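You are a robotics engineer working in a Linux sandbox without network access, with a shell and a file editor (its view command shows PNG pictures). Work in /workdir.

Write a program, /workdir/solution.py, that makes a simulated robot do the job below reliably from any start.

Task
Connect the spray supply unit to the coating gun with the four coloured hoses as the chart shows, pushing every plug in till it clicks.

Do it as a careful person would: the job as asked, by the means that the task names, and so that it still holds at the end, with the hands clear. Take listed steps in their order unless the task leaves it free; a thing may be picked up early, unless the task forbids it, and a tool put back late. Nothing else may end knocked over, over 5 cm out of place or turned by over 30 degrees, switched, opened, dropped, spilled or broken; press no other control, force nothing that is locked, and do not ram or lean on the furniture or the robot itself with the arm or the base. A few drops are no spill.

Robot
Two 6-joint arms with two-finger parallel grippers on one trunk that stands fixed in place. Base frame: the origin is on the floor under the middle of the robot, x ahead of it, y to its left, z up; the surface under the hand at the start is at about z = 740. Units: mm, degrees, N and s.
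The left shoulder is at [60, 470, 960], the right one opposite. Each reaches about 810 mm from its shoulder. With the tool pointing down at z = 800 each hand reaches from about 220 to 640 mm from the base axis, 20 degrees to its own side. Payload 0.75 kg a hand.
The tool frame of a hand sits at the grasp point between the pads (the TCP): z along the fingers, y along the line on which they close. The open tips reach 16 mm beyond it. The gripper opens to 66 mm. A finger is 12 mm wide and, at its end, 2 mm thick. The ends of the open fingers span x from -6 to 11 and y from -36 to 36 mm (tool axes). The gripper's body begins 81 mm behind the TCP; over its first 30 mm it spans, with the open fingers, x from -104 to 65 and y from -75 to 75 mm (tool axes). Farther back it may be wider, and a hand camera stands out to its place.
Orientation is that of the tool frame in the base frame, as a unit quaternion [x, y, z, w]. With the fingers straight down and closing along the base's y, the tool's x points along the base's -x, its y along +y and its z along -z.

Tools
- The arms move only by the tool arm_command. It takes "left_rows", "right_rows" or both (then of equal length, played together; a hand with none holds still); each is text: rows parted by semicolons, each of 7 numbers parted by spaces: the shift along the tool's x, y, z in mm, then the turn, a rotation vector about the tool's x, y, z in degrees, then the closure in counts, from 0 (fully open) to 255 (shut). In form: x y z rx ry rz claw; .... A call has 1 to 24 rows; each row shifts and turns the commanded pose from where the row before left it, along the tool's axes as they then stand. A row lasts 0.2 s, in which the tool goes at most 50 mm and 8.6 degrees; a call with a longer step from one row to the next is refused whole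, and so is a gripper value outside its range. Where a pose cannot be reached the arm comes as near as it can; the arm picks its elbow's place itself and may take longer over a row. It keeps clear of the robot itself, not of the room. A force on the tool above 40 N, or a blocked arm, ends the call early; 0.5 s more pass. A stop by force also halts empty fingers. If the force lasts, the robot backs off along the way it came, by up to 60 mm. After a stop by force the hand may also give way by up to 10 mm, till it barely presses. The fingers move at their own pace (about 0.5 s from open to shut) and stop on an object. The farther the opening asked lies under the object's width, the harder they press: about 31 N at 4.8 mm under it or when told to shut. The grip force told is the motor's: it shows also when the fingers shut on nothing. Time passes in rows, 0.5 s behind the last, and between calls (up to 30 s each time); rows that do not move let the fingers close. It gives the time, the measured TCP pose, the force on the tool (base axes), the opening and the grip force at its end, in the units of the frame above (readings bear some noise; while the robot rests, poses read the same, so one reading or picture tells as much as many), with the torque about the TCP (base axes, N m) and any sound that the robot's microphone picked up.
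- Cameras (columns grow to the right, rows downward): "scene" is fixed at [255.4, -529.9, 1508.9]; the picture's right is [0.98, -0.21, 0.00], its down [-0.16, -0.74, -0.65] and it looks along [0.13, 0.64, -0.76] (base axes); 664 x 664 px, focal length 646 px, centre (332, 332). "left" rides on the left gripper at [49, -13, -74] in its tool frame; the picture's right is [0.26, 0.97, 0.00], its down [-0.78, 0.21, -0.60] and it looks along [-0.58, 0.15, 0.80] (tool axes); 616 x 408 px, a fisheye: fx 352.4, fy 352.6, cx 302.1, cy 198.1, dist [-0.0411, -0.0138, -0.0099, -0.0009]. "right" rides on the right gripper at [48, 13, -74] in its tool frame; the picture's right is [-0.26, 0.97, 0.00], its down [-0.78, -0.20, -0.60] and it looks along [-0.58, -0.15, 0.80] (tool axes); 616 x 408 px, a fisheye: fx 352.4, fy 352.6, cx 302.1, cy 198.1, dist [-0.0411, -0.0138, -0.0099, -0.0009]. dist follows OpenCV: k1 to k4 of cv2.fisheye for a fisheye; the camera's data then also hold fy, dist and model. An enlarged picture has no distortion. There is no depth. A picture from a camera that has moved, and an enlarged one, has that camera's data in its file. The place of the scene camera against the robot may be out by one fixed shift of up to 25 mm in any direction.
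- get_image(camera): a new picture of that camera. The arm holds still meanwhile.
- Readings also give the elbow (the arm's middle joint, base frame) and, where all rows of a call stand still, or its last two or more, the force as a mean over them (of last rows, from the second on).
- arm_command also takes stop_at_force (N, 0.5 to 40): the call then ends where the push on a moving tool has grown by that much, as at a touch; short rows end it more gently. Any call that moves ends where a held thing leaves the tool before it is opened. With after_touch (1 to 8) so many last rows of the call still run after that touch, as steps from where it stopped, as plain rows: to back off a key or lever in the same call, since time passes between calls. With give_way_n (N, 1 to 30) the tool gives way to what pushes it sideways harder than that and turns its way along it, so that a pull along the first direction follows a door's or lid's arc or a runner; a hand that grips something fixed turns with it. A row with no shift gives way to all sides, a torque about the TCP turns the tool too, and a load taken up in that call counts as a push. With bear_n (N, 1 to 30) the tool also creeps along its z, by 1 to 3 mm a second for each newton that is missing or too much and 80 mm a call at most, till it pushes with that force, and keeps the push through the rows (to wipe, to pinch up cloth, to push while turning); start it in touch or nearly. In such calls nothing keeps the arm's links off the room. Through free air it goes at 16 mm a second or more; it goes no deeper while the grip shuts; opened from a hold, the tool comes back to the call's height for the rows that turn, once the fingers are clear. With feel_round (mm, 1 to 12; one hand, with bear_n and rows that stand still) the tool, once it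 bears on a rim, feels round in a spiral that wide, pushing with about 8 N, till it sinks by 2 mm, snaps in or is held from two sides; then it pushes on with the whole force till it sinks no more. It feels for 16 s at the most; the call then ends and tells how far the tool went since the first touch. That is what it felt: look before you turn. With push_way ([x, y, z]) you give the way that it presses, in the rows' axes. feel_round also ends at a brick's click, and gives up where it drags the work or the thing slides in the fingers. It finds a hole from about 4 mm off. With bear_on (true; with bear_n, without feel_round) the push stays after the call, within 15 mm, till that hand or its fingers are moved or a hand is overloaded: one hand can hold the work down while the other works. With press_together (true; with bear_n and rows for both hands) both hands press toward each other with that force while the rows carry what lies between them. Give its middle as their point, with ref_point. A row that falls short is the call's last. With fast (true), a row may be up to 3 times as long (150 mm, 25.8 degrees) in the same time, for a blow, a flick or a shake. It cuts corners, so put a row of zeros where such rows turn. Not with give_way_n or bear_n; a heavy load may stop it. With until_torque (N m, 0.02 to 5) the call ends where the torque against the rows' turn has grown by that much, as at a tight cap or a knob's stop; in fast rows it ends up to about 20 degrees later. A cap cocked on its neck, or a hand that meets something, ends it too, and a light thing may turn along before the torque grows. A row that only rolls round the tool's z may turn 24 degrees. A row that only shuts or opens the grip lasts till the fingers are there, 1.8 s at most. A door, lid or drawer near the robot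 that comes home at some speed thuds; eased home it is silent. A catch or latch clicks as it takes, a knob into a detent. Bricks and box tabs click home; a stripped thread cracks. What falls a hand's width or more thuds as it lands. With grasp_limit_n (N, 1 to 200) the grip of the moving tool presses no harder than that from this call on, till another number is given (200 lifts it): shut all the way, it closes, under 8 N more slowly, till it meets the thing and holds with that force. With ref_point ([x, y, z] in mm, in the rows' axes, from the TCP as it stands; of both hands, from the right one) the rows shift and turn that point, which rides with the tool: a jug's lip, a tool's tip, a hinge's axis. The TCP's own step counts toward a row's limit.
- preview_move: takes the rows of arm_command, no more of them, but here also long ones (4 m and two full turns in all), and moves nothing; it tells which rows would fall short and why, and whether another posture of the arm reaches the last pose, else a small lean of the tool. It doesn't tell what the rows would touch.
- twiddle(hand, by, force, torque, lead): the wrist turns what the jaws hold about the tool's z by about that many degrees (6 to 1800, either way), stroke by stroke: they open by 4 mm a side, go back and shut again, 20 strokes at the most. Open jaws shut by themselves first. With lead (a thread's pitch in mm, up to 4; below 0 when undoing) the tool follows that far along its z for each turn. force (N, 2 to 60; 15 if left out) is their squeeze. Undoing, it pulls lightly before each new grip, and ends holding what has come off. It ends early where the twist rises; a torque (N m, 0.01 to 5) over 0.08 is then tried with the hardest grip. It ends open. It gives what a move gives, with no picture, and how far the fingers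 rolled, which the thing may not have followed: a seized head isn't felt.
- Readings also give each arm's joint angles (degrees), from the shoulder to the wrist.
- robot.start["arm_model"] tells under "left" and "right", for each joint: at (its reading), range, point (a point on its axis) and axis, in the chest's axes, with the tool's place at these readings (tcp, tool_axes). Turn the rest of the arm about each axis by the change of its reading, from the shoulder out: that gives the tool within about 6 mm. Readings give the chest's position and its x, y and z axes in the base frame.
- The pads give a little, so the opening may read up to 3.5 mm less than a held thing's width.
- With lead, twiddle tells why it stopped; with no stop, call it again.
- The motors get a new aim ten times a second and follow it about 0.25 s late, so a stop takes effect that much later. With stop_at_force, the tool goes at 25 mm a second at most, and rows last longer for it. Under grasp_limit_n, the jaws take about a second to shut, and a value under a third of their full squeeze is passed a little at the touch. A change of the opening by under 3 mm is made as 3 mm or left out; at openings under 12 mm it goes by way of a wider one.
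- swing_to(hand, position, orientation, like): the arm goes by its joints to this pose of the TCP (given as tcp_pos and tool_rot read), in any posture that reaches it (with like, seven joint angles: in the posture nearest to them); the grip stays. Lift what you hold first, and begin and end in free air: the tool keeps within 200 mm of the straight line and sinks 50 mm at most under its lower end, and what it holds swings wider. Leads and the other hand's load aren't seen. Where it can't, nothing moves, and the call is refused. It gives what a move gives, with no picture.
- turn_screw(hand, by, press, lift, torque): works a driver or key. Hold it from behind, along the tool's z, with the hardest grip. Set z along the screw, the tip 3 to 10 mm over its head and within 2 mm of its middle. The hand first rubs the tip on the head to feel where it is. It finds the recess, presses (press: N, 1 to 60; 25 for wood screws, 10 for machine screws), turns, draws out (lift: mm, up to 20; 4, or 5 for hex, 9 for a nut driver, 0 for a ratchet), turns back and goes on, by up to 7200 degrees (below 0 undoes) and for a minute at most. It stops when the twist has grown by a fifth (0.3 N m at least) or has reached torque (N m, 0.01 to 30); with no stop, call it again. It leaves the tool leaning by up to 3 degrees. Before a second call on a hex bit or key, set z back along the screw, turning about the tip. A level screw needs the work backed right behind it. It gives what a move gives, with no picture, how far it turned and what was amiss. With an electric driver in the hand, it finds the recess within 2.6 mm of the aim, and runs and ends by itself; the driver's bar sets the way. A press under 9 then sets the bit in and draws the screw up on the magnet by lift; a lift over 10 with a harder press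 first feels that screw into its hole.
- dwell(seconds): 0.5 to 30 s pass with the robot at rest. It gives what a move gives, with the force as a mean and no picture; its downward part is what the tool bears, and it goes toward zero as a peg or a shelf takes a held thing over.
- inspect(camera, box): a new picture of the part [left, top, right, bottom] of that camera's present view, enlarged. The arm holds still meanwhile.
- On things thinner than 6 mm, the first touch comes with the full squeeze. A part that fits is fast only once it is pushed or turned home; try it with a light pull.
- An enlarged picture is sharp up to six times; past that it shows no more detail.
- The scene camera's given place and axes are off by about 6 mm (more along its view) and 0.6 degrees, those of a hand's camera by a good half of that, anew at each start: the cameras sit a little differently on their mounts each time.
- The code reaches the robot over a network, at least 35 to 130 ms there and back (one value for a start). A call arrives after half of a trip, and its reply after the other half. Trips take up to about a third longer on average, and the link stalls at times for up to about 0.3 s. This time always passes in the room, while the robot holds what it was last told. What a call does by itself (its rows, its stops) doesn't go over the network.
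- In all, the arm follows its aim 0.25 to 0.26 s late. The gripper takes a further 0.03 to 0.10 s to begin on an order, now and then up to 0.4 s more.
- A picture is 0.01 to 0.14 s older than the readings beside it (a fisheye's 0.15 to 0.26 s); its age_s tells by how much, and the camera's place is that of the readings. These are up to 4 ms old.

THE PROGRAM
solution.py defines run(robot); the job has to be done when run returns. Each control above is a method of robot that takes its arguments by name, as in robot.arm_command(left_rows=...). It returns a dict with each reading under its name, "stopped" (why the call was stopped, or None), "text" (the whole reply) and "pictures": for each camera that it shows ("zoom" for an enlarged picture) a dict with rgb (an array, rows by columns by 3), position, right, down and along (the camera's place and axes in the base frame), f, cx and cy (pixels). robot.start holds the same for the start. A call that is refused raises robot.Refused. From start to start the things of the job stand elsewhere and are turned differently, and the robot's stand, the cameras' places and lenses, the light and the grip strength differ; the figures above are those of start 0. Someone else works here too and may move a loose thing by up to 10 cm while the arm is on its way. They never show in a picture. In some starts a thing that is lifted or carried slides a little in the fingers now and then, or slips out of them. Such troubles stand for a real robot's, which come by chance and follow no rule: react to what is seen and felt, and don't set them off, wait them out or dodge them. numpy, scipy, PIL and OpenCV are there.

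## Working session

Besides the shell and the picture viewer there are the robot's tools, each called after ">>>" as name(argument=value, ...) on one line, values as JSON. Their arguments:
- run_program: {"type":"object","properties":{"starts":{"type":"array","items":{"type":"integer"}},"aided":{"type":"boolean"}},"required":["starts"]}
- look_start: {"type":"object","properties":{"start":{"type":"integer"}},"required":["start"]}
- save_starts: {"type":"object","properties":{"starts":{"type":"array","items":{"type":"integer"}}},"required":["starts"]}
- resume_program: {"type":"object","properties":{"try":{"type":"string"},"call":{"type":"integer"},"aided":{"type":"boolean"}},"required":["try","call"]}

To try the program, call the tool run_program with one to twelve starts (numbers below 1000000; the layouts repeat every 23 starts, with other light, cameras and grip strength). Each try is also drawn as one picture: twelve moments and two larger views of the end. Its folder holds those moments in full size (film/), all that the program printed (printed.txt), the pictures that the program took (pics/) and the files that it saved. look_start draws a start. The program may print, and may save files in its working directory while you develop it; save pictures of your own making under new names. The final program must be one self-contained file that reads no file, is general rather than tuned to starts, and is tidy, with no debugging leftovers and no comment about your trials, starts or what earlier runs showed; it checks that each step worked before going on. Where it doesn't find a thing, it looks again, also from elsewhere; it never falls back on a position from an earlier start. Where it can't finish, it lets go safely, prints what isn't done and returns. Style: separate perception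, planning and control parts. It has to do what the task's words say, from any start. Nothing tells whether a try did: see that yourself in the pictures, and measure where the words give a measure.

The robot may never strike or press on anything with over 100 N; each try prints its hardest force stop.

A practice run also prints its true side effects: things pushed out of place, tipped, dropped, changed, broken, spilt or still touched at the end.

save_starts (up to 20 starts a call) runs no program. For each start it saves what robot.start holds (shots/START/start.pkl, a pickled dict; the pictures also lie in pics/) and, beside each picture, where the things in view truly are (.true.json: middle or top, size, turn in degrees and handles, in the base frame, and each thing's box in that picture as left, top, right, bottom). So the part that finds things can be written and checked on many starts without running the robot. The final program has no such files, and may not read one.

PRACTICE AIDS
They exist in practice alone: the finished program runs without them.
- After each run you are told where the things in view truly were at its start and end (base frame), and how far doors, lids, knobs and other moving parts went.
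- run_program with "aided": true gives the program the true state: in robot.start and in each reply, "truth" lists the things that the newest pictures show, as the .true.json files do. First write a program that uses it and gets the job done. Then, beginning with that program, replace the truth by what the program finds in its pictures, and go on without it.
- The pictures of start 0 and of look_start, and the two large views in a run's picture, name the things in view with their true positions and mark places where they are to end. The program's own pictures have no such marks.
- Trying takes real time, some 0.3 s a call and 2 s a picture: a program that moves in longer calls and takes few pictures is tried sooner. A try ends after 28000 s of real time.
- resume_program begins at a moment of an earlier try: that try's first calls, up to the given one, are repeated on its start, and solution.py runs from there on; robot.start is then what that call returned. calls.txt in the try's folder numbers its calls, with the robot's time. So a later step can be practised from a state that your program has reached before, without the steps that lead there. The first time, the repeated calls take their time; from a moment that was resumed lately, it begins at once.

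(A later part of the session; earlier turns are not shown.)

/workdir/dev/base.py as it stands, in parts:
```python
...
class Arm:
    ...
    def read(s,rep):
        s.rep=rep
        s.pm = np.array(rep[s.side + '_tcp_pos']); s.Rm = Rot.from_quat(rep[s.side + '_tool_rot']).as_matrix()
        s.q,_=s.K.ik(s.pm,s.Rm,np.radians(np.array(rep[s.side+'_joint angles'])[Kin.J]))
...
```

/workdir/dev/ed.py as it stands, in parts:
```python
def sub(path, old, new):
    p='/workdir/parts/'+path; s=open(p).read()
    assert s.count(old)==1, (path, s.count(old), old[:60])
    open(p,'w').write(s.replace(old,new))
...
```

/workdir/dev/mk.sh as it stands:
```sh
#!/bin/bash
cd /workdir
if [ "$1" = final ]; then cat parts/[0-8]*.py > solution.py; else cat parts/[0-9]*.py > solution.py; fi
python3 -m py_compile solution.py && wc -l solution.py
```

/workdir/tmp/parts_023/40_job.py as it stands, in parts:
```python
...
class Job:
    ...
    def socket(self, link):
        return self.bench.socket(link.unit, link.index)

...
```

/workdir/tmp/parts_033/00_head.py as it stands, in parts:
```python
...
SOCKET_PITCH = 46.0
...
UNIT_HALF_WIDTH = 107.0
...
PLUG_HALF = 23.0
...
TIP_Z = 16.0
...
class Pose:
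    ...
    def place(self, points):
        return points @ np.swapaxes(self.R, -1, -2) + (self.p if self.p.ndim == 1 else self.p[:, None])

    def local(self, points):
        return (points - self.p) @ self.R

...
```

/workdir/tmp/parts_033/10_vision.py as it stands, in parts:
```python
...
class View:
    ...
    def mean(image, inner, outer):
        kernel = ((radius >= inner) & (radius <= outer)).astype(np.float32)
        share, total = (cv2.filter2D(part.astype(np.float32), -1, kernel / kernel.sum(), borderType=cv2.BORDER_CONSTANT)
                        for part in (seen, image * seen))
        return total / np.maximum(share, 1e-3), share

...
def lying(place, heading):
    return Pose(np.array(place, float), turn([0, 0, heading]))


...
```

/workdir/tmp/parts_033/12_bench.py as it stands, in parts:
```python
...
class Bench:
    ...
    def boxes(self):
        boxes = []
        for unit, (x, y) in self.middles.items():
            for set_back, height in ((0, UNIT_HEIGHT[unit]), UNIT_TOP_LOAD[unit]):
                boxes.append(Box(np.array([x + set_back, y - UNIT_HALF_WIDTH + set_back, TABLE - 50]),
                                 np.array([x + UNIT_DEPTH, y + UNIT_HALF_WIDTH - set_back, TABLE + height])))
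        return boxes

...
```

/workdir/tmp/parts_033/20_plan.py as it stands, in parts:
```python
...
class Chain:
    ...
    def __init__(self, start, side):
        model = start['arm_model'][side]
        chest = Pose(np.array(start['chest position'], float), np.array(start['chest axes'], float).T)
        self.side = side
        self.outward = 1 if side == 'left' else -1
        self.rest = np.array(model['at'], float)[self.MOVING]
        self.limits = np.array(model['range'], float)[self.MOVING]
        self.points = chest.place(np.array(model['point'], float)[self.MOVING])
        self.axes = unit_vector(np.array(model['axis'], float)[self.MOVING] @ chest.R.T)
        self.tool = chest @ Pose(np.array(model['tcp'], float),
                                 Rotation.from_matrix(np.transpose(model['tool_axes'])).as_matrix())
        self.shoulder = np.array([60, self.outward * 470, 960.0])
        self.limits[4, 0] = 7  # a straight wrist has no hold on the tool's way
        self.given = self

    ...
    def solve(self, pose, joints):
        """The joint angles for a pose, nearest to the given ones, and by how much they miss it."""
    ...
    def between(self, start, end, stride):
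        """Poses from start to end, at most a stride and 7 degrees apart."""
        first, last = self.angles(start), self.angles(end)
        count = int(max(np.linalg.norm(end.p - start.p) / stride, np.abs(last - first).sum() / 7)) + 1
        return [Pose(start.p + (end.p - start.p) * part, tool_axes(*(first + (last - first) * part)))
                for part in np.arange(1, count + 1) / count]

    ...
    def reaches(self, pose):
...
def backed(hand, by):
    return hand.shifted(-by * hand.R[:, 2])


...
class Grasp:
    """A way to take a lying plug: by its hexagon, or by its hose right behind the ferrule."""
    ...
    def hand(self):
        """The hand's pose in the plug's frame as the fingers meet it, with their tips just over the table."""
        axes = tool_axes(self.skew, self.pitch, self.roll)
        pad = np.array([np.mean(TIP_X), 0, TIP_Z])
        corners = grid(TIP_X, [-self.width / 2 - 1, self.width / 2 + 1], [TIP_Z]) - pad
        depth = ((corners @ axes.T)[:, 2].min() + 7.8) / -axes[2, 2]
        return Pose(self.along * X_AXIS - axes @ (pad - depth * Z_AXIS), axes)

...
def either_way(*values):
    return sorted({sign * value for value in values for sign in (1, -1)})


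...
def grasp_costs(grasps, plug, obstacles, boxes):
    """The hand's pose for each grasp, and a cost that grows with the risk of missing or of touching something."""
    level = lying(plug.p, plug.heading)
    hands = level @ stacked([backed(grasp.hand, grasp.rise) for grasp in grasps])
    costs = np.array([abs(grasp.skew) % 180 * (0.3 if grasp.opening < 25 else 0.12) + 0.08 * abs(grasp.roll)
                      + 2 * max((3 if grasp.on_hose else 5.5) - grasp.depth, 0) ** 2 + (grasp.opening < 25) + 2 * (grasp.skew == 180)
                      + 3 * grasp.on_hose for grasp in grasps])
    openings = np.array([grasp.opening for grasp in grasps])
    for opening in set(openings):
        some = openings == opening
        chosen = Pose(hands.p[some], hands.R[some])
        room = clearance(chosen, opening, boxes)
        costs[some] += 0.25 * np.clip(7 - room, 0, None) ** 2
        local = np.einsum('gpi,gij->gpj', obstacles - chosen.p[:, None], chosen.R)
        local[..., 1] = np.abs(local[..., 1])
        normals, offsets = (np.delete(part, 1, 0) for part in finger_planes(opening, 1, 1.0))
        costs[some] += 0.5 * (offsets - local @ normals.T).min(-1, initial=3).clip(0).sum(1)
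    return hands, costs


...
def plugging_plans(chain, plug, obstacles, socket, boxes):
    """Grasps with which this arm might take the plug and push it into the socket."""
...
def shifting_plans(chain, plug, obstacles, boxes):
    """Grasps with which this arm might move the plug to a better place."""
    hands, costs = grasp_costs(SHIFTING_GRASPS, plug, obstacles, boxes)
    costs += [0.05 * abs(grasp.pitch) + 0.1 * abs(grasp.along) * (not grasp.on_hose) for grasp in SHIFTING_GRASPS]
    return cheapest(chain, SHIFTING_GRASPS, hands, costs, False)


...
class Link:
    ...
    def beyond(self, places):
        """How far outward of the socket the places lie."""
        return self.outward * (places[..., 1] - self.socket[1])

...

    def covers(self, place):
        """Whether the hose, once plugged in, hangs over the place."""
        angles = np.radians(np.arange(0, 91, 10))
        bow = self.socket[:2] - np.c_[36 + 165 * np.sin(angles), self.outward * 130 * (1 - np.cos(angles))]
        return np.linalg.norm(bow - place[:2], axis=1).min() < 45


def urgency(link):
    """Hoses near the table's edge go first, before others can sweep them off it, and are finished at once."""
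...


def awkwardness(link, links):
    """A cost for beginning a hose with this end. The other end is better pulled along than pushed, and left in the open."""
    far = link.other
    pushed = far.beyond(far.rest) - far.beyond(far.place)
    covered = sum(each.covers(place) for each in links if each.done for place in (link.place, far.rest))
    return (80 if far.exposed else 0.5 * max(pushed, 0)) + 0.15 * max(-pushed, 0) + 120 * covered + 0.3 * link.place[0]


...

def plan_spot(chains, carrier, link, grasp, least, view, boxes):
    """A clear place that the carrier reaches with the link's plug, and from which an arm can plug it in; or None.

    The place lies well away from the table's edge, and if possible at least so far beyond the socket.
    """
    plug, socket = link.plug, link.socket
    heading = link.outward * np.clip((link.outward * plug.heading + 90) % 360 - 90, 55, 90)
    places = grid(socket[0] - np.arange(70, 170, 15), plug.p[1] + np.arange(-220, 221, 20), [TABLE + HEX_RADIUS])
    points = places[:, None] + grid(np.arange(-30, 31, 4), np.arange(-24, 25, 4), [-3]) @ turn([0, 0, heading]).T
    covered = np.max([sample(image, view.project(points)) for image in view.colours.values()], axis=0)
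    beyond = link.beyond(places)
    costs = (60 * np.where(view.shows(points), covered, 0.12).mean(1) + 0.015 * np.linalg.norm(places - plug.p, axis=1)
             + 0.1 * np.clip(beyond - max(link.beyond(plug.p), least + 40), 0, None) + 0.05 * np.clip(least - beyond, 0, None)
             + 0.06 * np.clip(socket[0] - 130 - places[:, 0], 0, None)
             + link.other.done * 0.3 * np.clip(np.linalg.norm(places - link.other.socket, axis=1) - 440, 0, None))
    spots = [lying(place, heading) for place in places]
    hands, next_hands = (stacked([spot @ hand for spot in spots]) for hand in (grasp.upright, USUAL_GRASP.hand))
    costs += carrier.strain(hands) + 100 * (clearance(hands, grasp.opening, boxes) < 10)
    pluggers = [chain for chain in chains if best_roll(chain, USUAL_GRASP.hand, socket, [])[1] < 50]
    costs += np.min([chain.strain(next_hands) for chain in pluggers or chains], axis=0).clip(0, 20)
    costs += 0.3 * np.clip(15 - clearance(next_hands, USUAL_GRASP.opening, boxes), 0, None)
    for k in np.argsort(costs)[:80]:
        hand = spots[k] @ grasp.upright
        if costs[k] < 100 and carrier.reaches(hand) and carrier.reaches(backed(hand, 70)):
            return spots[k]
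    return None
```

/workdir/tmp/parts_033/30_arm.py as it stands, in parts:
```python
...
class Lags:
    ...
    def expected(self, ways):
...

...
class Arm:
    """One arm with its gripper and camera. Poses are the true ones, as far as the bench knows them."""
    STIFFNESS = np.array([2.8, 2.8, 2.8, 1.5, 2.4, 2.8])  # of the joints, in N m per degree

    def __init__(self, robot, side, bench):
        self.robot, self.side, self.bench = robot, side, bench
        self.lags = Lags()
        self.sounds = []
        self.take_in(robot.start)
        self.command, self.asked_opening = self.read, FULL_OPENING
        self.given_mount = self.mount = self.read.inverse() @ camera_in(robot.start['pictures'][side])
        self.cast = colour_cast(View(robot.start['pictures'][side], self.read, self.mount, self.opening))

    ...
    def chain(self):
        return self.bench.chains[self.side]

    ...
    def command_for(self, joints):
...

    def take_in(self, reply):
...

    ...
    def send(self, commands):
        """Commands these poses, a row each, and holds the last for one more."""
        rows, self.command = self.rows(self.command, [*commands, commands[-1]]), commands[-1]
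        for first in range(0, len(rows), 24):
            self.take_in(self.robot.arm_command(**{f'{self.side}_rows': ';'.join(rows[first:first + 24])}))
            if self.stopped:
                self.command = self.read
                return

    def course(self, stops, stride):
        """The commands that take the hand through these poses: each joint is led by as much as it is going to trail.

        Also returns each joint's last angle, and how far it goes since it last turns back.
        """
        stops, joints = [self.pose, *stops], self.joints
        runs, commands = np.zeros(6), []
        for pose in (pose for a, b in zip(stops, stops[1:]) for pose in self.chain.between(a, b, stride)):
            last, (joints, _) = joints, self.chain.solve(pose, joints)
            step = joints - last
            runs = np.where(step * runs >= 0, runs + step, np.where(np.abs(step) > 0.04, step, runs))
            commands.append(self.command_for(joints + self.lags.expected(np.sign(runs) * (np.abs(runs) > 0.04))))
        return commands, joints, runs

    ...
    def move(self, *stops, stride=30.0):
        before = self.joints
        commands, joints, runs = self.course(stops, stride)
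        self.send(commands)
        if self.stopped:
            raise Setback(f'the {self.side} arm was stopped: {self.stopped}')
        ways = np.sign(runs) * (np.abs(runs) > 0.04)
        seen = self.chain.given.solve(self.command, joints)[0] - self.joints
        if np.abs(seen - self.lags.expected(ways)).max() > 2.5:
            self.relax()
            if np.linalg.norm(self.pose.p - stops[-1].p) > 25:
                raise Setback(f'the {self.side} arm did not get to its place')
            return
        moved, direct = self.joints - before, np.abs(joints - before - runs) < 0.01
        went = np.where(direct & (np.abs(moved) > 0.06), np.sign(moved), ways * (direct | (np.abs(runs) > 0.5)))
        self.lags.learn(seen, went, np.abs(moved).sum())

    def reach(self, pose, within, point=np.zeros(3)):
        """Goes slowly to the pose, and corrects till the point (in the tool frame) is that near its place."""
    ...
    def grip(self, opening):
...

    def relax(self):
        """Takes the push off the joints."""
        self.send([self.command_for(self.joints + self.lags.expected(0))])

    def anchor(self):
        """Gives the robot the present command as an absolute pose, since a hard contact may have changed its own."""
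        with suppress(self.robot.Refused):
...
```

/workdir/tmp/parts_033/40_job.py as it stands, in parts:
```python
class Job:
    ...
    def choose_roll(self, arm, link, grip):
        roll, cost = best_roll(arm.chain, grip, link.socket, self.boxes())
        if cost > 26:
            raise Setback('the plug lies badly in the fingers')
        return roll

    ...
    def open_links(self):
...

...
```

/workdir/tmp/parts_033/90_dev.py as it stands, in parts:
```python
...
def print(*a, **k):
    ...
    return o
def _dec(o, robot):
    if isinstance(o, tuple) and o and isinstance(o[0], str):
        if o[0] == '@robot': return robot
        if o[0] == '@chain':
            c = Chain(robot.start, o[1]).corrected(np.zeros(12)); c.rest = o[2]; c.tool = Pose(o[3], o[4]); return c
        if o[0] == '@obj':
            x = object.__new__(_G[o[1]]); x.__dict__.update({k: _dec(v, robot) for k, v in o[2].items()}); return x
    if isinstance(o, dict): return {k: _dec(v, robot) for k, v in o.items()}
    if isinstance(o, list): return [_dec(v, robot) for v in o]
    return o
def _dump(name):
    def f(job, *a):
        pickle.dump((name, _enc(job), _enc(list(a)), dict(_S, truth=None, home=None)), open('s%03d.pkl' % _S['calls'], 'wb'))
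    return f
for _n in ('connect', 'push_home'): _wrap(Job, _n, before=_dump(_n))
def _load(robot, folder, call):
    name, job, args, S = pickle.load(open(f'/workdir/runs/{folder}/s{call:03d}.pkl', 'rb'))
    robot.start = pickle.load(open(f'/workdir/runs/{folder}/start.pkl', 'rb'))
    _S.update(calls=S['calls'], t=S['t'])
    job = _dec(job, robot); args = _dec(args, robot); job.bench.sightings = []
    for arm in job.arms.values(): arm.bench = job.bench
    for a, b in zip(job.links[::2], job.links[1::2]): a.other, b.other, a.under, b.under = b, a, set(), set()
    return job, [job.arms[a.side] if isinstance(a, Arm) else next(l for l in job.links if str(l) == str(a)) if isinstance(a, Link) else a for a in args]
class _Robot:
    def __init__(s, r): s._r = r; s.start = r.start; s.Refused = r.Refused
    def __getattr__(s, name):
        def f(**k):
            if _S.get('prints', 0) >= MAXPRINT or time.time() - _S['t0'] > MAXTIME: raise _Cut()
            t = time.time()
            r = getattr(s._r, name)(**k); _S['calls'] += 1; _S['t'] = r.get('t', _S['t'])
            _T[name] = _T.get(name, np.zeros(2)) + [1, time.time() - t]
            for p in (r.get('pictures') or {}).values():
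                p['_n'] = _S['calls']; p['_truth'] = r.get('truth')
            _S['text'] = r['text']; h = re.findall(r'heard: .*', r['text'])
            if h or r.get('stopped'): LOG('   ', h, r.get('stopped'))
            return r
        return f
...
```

```bash
cd /workdir; cat > dev/push3.py <<'E'
import sys,re,glob,numpy as np
rows=[]
for d in sys.argv[1:]:
    L=open(d+'/log.txt').read().split('\n'); cur=None; inh=None; G=None; first=True
    for l in L:
        if 'CONNECT' in l: first=True
        m=re.search(r'plan (\w+) Grasp\(skew=([^,]*), pitch=([^,]*), roll=([^,]*), along=([^,]*), opening=([^)]*)\)',l)
        if m: G=[float(x) for x in m.groups()[1:]]
        m=re.search(r'inhand \[([^\]]*)\] pitch (\S+)',l)
        if m: inh=[float(x) for x in m[1].split()]+[float(m[2])]
        if 'PUSH socket' in l:
            cur=dict(run=d.split('/')[-1][:3]+'_'+d.split('start')[-1],call=re.search(r'#(\d+)',l)[1],inh=inh,G=G,n=0,snap=False,first=first,roll=float(re.search(r'roll (\S+)',l)[1]),off=None); rows.append(cur); first=False
        m=re.search(r'([lr]) push (\d+) off \[([^\]]*)\]',l)
        if m and cur and int(m[2])>10:
            cur['n']+=1; cur['side']=m[1]; cur['snap']|='snap' in l
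            if cur['off'] is None: cur['off']=[float(x) for x in m[3].split()]
R=[r for r in rows if r['first'] and r['n']]
z=np.array([r['inh'][2] for r in R])
for lo,hi in ((0,9),(9,11),(11,13),(13,14),(14,15),(15,16),(16,25)):
    for s in 'lr':
        S=[r for r in R if lo<=r['inh'][2]<hi and r['side']==s]
        if S: print(lo,hi,s,len(S),'first-push',sum(r['n']==1 and r['snap'] for r in S),'later',sum(r['n']>1 and r['snap'] for r in S),'fail',sum(not r['snap'] for r in S),'dz %.1f'%np.mean([r['off'][2] for r in S]))
for r in R:
    if r['n']>1 or not r['snap'] or r['inh'][2]>14.9: print(r['run'],r['call'],r['side'],r['G'],r['inh'],'roll',r['roll'],'n',r['n'],r['snap'],r['off'])
E
python3 dev/push3.py runs/03[234]_*
```

```text
0 9 r 2 first-push 1 later 1 fail 0 dz -0.2
9 11 l 13 first-push 13 later 0 fail 0 dz 0.5
9 11 r 15 first-push 15 later 0 fail 0 dz -0.0
11 13 l 83 first-push 76 later 7 fail 0 dz 0.3
11 13 r 44 first-push 34 later 10 fail 0 dz -0.0
13 14 l 15 first-push 14 later 1 fail 0 dz 0.9
13 14 r 5 first-push 4 later 1 fail 0 dz -0.4
14 15 l 7 first-push 6 later 1 fail 0 dz 1.4
14 15 r 3 first-push 0 later 2 fail 1 dz -1.3
15 16 l 5 first-push 3 later 1 fail 1 dz 0.7
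15 16 r 1 first-push 1 later 0 fail 0 dz 1.3
16 25 l 5 first-push 1 later 3 fail 1 dz 1.6
16 25 r 2 first-push 1 later 1 fail 0 dz 1.1
032_88 93 l [0.0, 15.0, 10.0, -7.0, 28.0] [-2.7, 0.2, 15.9, 15.6] roll -0.0 n 1 True [0.4, 0.1, 1.0]
033_69 170 l [0.0, 30.0, 0.0, -3.0, 28.0] [1.1, -0.0, 14.0, 21.1] roll -15.0 n 2 True [-5.5, -1.1, -1.3]
033_70 110 r [0.0, 22.0, 0.0, -3.0, 28.0] [0.7, 0.3, 11.8, 22.0] roll 15.0 n 6 True [-5.8, 1.5, -1.7]
033_73 285 l [10.0, 15.0, 0.0, -7.0, 28.0] [-3.6, -0.0, 12.8, 14.3] roll -5.0 n 3 True [-0.8, -0.0, 2.4]
033_73 312 l [0.0, 30.0, 0.0, -3.0, 28.0] [1.6, -0.1, 12.8, 30.5] roll -10.0 n 2 True [-2.4, 0.2, -0.7]
033_73 368 l [0.0, 38.0, 0.0, -3.0, 28.0] [1.2, 0.1, 15.0, 36.8] roll -1.0 n 1 True [-0.1, 0.6, -0.2]
033_74 238 l [0.0, 30.0, 0.0, -3.0, 28.0] [0.6, 0.2, 11.9, 24.9] roll -15.0 n 2 True [-5.7, -0.2, -0.3]
033_74 273 r [0.0, 15.0, 10.0, -7.0, 28.0] [-3.7, 0.6, 16.7, 14.2] roll 25.0 n 2 True [-3.7, -0.0, 1.0]
033_75 86 l [0.0, 15.0, -10.0, -7.0, 28.0] [-3.9, -0.3, 16.7, 15.2] roll -0.0 n 1 True [-0.6, -0.3, 1.6]
033_75 164 r [0.0, 22.0, 0.0, -3.0, 28.0] [1.1, 0.0, 12.6, 21.4] roll 20.0 n 2 True [-4.9, -0.2, -1.0]
033_75 199 r [0.0, 15.0, 10.0, -7.0, 28.0] [-3.1, -0.0, 12.7, 15.3] roll 0.0 n 3 True [-1.2, -0.3, 3.0]
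033_75 227 l [0.0, 22.0, 0.0, -3.0, 28.0] [1.6, -0.0, 12.3, 20.1] roll -0.0 n 3 True [-2.4, -0.6, 1.9]
033_75 257 r [0.0, 15.0, 0.0, -7.0, 28.0] [-3.5, 0.2, 12.2, 14.1] roll 15.0 n 2 True [-5.0, 1.1, -1.1]
033_76 87 l [0.0, 15.0, 10.0, -7.0, 28.0] [-1.2, 0.3, 15.3, 16.2] roll -0.0 n 3 False [-1.3, -0.2, 2.2]
033_76 214 r [0.0, 22.0, 0.0, -3.0, 28.0] [0.4, 0.2, 11.8, 21.6] roll 20.0 n 2 True [-4.4, -0.0, 1.6]
033_79 199 l [20.0, 38.0, 0.0, -7.0, 28.0] [-3.6, -0.5, 18.4, 37.6] roll 3.0 n 2 True [-4.3, -2.1, -0.1]
033_82 149 l [0.0, 30.0, 0.0, -3.0, 28.0] [1.5, 0.3, 13.0, 30.3] roll -10.0 n 2 True [-4.6, -0.1, -0.0]
033_82 229 r [0.0, 15.0, 10.0, -7.0, 28.0] [-4.2, 0.2, 15.1, 10.3] roll 10.0 n 1 True [-0.0, -0.1, 1.3]
033_84 139 l [0.0, 22.0, 0.0, -3.0, 28.0] [-0.7, -0.0, 16.2, 21.9] roll 0.0 n 3 True [-3.8, -1.0, 1.6]
033_84 255 l [0.0, 22.0, 0.0, -3.0, 28.0] [1.8, 0.1, 12.0, 22.1] roll -0.0 n 2 True [-4.0, 0.2, 0.0]
033_86 95 r [0.0, 22.0, 0.0, -7.0, 28.0] [-2.9, 0.3, 14.6, 20.1] roll 5.0 n 3 False [-5.4, 0.8, -1.4]
033_90 197 r [0.0, 15.0, 10.0, -7.0, 22.0] [-4.9, 0.4, 12.9, 15.3] roll 20.0 n 2 True [-5.9, 1.7, -1.5]
033_90 283 l [0.0, 22.0, -10.0, -3.0, 28.0] [2.9, 0.1, 17.0, 13.6] roll -5.0 n 3 True [-1.7, -0.5, 1.9]
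034_100 89 r [0.0, 30.0, 0.0, -3.0, 28.0] [1.3, 0.4, 11.2, 30.3] roll 25.0 n 2 True [-4.1, 0.3, -1.4]
034_100 155 l [0.0, 15.0, -10.0, -7.0, 22.0] [-2.0, -0.2, 15.3, 14.9] roll -9.0 n 1 True [-0.1, 0.1, 2.2]
034_103 144 r [10.0, 22.0, 0.0, -3.0, 28.0] [0.7, 0.1, 13.5, 22.4] roll 31.0 n 7 True [-6.4, 1.0, -3.4]
034_104 273 l [0.0, 38.0, 0.0, -3.0, 28.0] [4.2, 0.6, 15.7, 35.7] roll -24.0 n 2 True [-5.1, -0.9, -1.6]
034_106 148 r [0.0, 30.0, 0.0, -3.0, 28.0] [1.0, 0.5, 12.3, 29.7] roll 30.0 n 3 True [-5.1, 1.2, -1.5]
034_106 181 r [0.0, 15.0, 10.0, -7.0, 28.0] [-2.8, 0.4, 14.1, 16.1] roll 10.0 n 2 True [-4.6, 0.4, -0.2]
034_106 210 l [-20.0, 22.0, -10.0, -3.0, 28.0] [1.1, 0.0, 16.9, 20.2] roll 0.0 n 2 False [-0.4, -0.8, 2.8]
034_106 274 r [0.0, 15.0, 0.0, -3.0, 28.0] [-0.5, 0.5, 8.9, 15.6] roll 16.0 n 2 True [-3.0, 0.1, -0.2]
034_107 95 r [0.0, 22.0, 0.0, -3.0, 28.0] [1.7, 0.3, 12.4, 22.1] roll 15.0 n 2 True [-5.4, 0.3, -1.5]
034_108 194 l [20.0, 22.0, 0.0, -3.0, 28.0] [-4.0, -0.0, 11.8, 22.1] roll -20.0 n 3 True [-2.7, 0.1, 1.9]
034_110 174 r [0.0, 22.0, 0.0, -3.0, 28.0] [-0.6, 0.3, 14.8, 21.8] roll 15.0 n 4 True [-4.7, 1.1, -2.3]
034_112 96 r [0.0, 22.0, 0.0, -3.0, 28.0] [0.8, 0.3, 11.2, 21.9] roll 5.0 n 2 True [-4.4, -0.3, -0.7]
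034_112 376 r [0.0, 38.0, 0.0, -3.0, 28.0] [-6.9, 0.3, 19.4, 48.1] roll 0.0 n 1 True [1.7, 0.1, 1.3]
034_94 225 l [0.0, 22.0, 0.0, -3.0, 28.0] [1.1, 0.1, 12.5, 22.3] roll -0.0 n 2 True [-4.5, -0.2, -0.9]
```

```bash
cd /workdir/dev; cat > st.py <<'E'
"""offline: load a job state"""
from h import *
import h as _h, re as _re
_src=open('/workdir/parts/90_dev.py').read()
_G=vars(_h); _S={}
exec(_src[_src.index('def _dec('):_src.index('def _dump(')]+_src[_src.index('def _load('):_src.index('class _Robot')],_G); _G['_G']=_G; _G['_S']=_S
class R: Refused=Exception
def load(run,call): return _G['_load'](R(),run,call)
def posture(chain,pose):
    q=chain.rest
    for w in chain.between(chain.tool,pose,1e3)[::-6][::-1]: q,m=chain.solve(w,q)
    return q
E
python3 - <<'E'
from st import *
job,(link,*_)=load('034_start108',202)
plug=lying([445,402.4,750],67.7); ch=job.arms['left'].chain
import h
h.SHIFTING_GRASPS += [Grasp(*v) for v in itertools.product((0,15,-15,180),either_way(0,15,30),either_way(0,20,30,38),(-31,-50),(15,))]
P=plugging_plans(ch,plug,np.zeros((0,3)),link.socket,job.boxes())+shifting_plans(ch,plug,np.zeros((0,3)),job.boxes())
for p in sorted(P,key=lambda p:p.cost)[:26]: print(tuple(vars(p.grasp).values())[:5],'%.1f'%p.cost,p.plugs_in,ch.reaches(p.hand),posture(ch,p.hand)[3:5],posture(ch,backed(p.hand,70))[3:5])
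E
```

```text
(0, 0, -38, -50, 15) 7.0 False True [166.7   23.51] [156.66  16.18]
(0, 0, -38, -31, 15) 7.0 False True [160.    23.33] [145.92  16.77]
(0, 0, -38, -31, 15) 7.0 False True [160.    23.33] [145.92  16.77]
(0, 15, -30, -31, 15) 7.2 False False [-123.18   17.29] [-89.25  16.33]
(0, 15, -30, -31, 15) 7.2 False False [-123.18   17.29] [-89.25  16.33]
(0, 15, -38, -31, 15) 7.8 False False [ 32.61 -28.49] [ 49.17 -23.88]
(0, -15, -38, -31, 15) 7.8 False True [112.85  30.91] [93.19 31.96]
(0, 15, -38, -31, 15) 7.8 False False [ 32.61 -28.49] [ 49.17 -23.88]
(0, -15, -38, -31, 15) 7.8 False True [112.85  30.91] [93.19 31.96]
(0, 0, -30, -50, 15) 8.3 False False [-24.88 -10.03] [79.14  4.47]
(180, 0, 38, -31, 15) 9.0 False False [-15.7  -24.02] [-27.57 -16.98]
(180, 0, 38, -31, 15) 9.0 False False [-15.7  -24.02] [-27.57 -16.98]
(180, 0, 38, -50, 15) 9.0 False False [ -9.06 -24.2 ] [-16.46 -16.55]
(180, -15, 30, -31, 15) 9.7 False True [-120.25   18.27] [-88.41  17.73]
(180, -15, 30, -31, 15) 9.7 False True [-120.25   18.27] [-88.41  17.73]
(180, -15, 38, -31, 15) 9.8 False True [-144.13   28.44] [-127.25   24.33]
(180, -15, 38, -31, 15) 9.8 False True [-144.13   28.44] [-127.25   24.33]
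(180, 15, 38, -31, 15) 10.3 False False [-64.23 -30.95] [95.33 30.92]
(180, 15, 38, -31, 15) 10.3 False False [-64.23 -30.95] [95.33 30.92]
(180, 15, 38, -50, 15) 10.3 False False [-58.33 -30.48] [-79.11 -30.09]
(0, 15, -38, -50, 15) 11.1 False False [ 38.39 -29.01] [-123.28   24.54]
(0, -15, -38, -50, 15) 11.5 False True [118.65  30.4 ] [98.54 30.5 ]
(-15, 0, -38, -50, 15) 11.5 False True [132.55  24.97] [110.02  22.53]
(15, 0, -38, -31, 15) 11.5 False False [ 15.08 -23.98] [ 25.97 -16.8 ]
(15, 0, -38, -31, 15) 11.5 False False [ 15.08 -23.98] [ 25.97 -16.8 ]
(-15, 0, -38, -31, 15) 11.6 False True [126.08  25.33] [103.42  24.03]
```

```bash
cd /workdir/dev; python3 - <<'E'
from ed import *
# wrist
sub('20_plan.py',"""        self.limits[4, 0] = 7  # a straight wrist has no hold on the tool's way
""","""        self.limits[3], self.limits[4, 0] = (-133, 133), 7  # the wrist neither straightens nor flips over
""")
sub('30_arm.py',"""        \"\"\"Commands these poses, a row each, and holds the last for one more.\"\"\"
        rows, self.command = self.rows(self.command, [*commands, commands[-1]]), commands[-1]
        for first in range(0, len(rows), 24):
            self.take_in(self.robot.arm_command(**{f'{self.side}_rows': ';'.join(rows[first:first + 24])}))
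            if self.stopped:
                self.command = self.read
                return
""","""        \"\"\"Commands these poses, a row each, and holds the last for one more. Returns whether all rows ran.\"\"\"
        rows, self.command = self.rows(self.command, [*commands, commands[-1]]), commands[-1]
        for first in range(0, len(rows), 24):
            reply = self.robot.arm_command(**{f'{self.side}_rows': ';'.join(rows[first:first + 24])})
            self.take_in(reply)
            if self.stopped or 'out of reach' in reply['text']:
                self.command = self.read
                return False
        return True
""")
sub('30_arm.py',"""            commands.append(self.command_for(joints + self.lags.expected(np.sign(runs) * (np.abs(runs) > 0.04))))
""","""            lead = self.lags.expected(np.sign(runs) * (np.abs(runs) > 0.04))
            between = np.linspace(last, joints, int(np.abs(step).max() / self.LONGEST_TURN) + 2)[1:]
            commands += [self.command_for(each + lead) for each in between]
""")
sub('30_arm.py',"""in N m per degree
""","""in N m per degree
    LONGEST_TURN = 15.0  # of a joint, in one row
""")
sub('30_arm.py',"""        self.send(commands)
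        if self.stopped:
            raise""","""        complete = self.send(commands)
        if self.stopped:
            raise""")
sub('30_arm.py',"        if np.abs(seen - self.lags.expected(ways)).max() > 2.5:","        if not complete or np.abs(seen - self.lags.expected(ways)).max() > 2.5:")
sub('30_arm.py',"""        self.send([self.command_for(self.joints + self.lags.expected(0))])

    def anchor""","""        self.send([self.command_for(self.joints + self.lags.expected(0))])
        self.anchor()

    def anchor""")
# order
between('20_plan.py','def awkwardness(','def plan_spot(','''def burials(link, plugged):
    """How many plugs have to be taken from under the plugged links' hoses, if a hose goes on with this end."""
    places = [link.place] if link.other.done else [link.place, link.other.rest]
    return sum(any(each.covers(place) for each in plugged if each.colour != link.colour) for place in places)


def trapped(links, plugged):
    """The colours of the hoses that have a buried plug, whichever end they go on with."""
    ends = [link for link in links if link not in plugged]
    return {link.colour for link in ends} - {link.colour for link in ends if not burials(link, plugged)}


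def awkwardness(link, plugged):
    """A cost for beginning a hose with this end. The other end is better pulled along than pushed, and left in the open."""
    far = link.other
    pushed = far.beyond(far.rest) - far.beyond(far.place)
    return ((80 if far.exposed else 0.5 * max(pushed, 0)) + 0.15 * max(-pushed, 0) + 0.3 * link.place[0]
            + 120 * burials(link, plugged) + 60 * (link.cramped(link.place) + far.cramped(far.rest)))


def lateness(link, links):
    """The link with the least lateness goes next. An end that is lifted from under a loose hose would drag that along."""
    plugged = [each for each in links if each.done]
    cost = -max(urgency(each) for each in links if not each.done and (each is link or link in each.under))
    cost += 1000 * any(not each.done for each in link.under) + 150 * max(link.tries - link.shifts - 1, 0)
    cost += 1500 * len(trapped(links, [*plugged, link]) - trapped(links, plugged) - {link.colour})
    return cost + 0.01 * awkwardness(link, plugged)


''')
sub('20_plan.py','''    def covers(self, place):''','''    def cramped(self, place):
        """Whether a plug at the place lies close against the unit's face."""
        middle = self.socket[1] + (self.index - 1.5) * SOCKET_PITCH
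        return int(place[0] > self.socket[0] - 35 and abs(place[1] - middle) < UNIT_HALF_WIDTH + PLUG_HALF)

    def covers(self, place):''')
# deeper grasp
sub('20_plan.py',".min() + 7.8) /",".min() + 9.0) /")
sub('20_plan.py',"with their tips just over the table","with their tips down at the table")
sub('20_plan.py',"(3 if grasp.on_hose else 5.5)","(4.3 if grasp.on_hose else 6.8)")
sub('40_job.py','''        if cost > 26:
            raise''','''        if cost > 26 or grip.local(np.zeros(3))[2] > TIP_Z + 1.5:
            raise''')
sub('90_dev.py',"if h or r.get('stopped'):","h += re.findall(r'out of reach.*', r['text']) if name == 'arm_command' else []\n            if h or r.get('stopped'):")
E
python3 - <<'E'
from st import *
import os
for run in sorted(glob.glob('/workdir/runs/03[34]_*')):
    run=run.split('/')[-1]; out=[]
    L=re.findall(r'#(\d+) CONNECT (\w+) hose to socket \d of the (\w+) unit (\d) ?(\w*)',open(f'/workdir/runs/{run}/log.txt').read())
    for call,c,u,t,pre in L:
        if not os.path.exists(f'/workdir/runs/{run}/s{int(call):03d}.pkl'): continue
        job,(link,sh)=load(run,int(call)); link.tries-=1
        new=min(job.open_links(),key=lambda e:lateness(e,job.links))
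        was=link.other if sh else link
        out.append(c[0]+u[0]+('' if new is was else '>'+new.colour[0]+new.unit[0]+('!' if trapped(job.links,[l for l in job.links if l.done]+[was])-{c} else '')))
    print(run[4:],' '.join(out))
E
```

```text
start69 ys yg ys wg wg ws rg rs bg bs bs
start70 yg ys yg ws wg bg bs rs rs rg
start72 ys wg>yg ws yg bs bg rs rg
start73 ys yg ys rg rs wg>ws wg>ws bs>ws bg bg bs bg ws wg
start74 ys yg ys bg bs rs rg wg ws
start75 ys yg ys ws wg rg rs bg bs
start76 yg ys ws wg ys yg rg>bg rs bg bs
start79 ys yg ws wg bs>bg! bg rg rs rs
start82 ys yg ys wg rs>ws ws rg bg bs bs
start84 ys yg ws wg rg rs rs bg bs bs
start86 ws wg yg ys rg>bg rs bg bs bs
start90 ys yg bg bs>wg! bs>wg! wg ws rg rs
start100 ys yg ys bs>bg! bg ws wg rs rs rg
start101 ys yg ys wg ws rg>rs! rs bs bg bg bg bg bg bg bg
start103 ys yg ys wg wg ws rg>rs rg>rs rs bg bs bs
start104 ys yg ys ws wg rs rg>bg! bg bs
start105 ys yg ys wg rs>ws ws rg bg bs
start106 ys yg ws wg rg rs rs bg bs
start107 ys yg ws wg rg rs rs bg bs
start108 ys yg ys wg ws rg>rs rs rs rs rs rs bg bg
start110 ys yg ys wg ws bg bs rs rg
start112 ys yg wg ws rg>rs! rs bs bg bg bg rg rg bg
start114 ys yg ys wg ws rg rs rs bg bs
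start94 ys yg ys wg ws rg rs bs bg
```

```bash
cd /workdir && ls && dev/mk.sh && wc -l parts/*.py solution.py
```

```text
__pycache__
dev
parts
pics
runs
shots
solution.py
start0
tmp
1951 solution.py
   115 parts/00_head.py
   400 parts/10_vision.py
    71 parts/11_chart.py
   132 parts/12_bench.py
   430 parts/20_plan.py
   189 parts/30_arm.py
   458 parts/40_job.py
   156 parts/90_dev.py
  1951 solution.py
  3902 total
```

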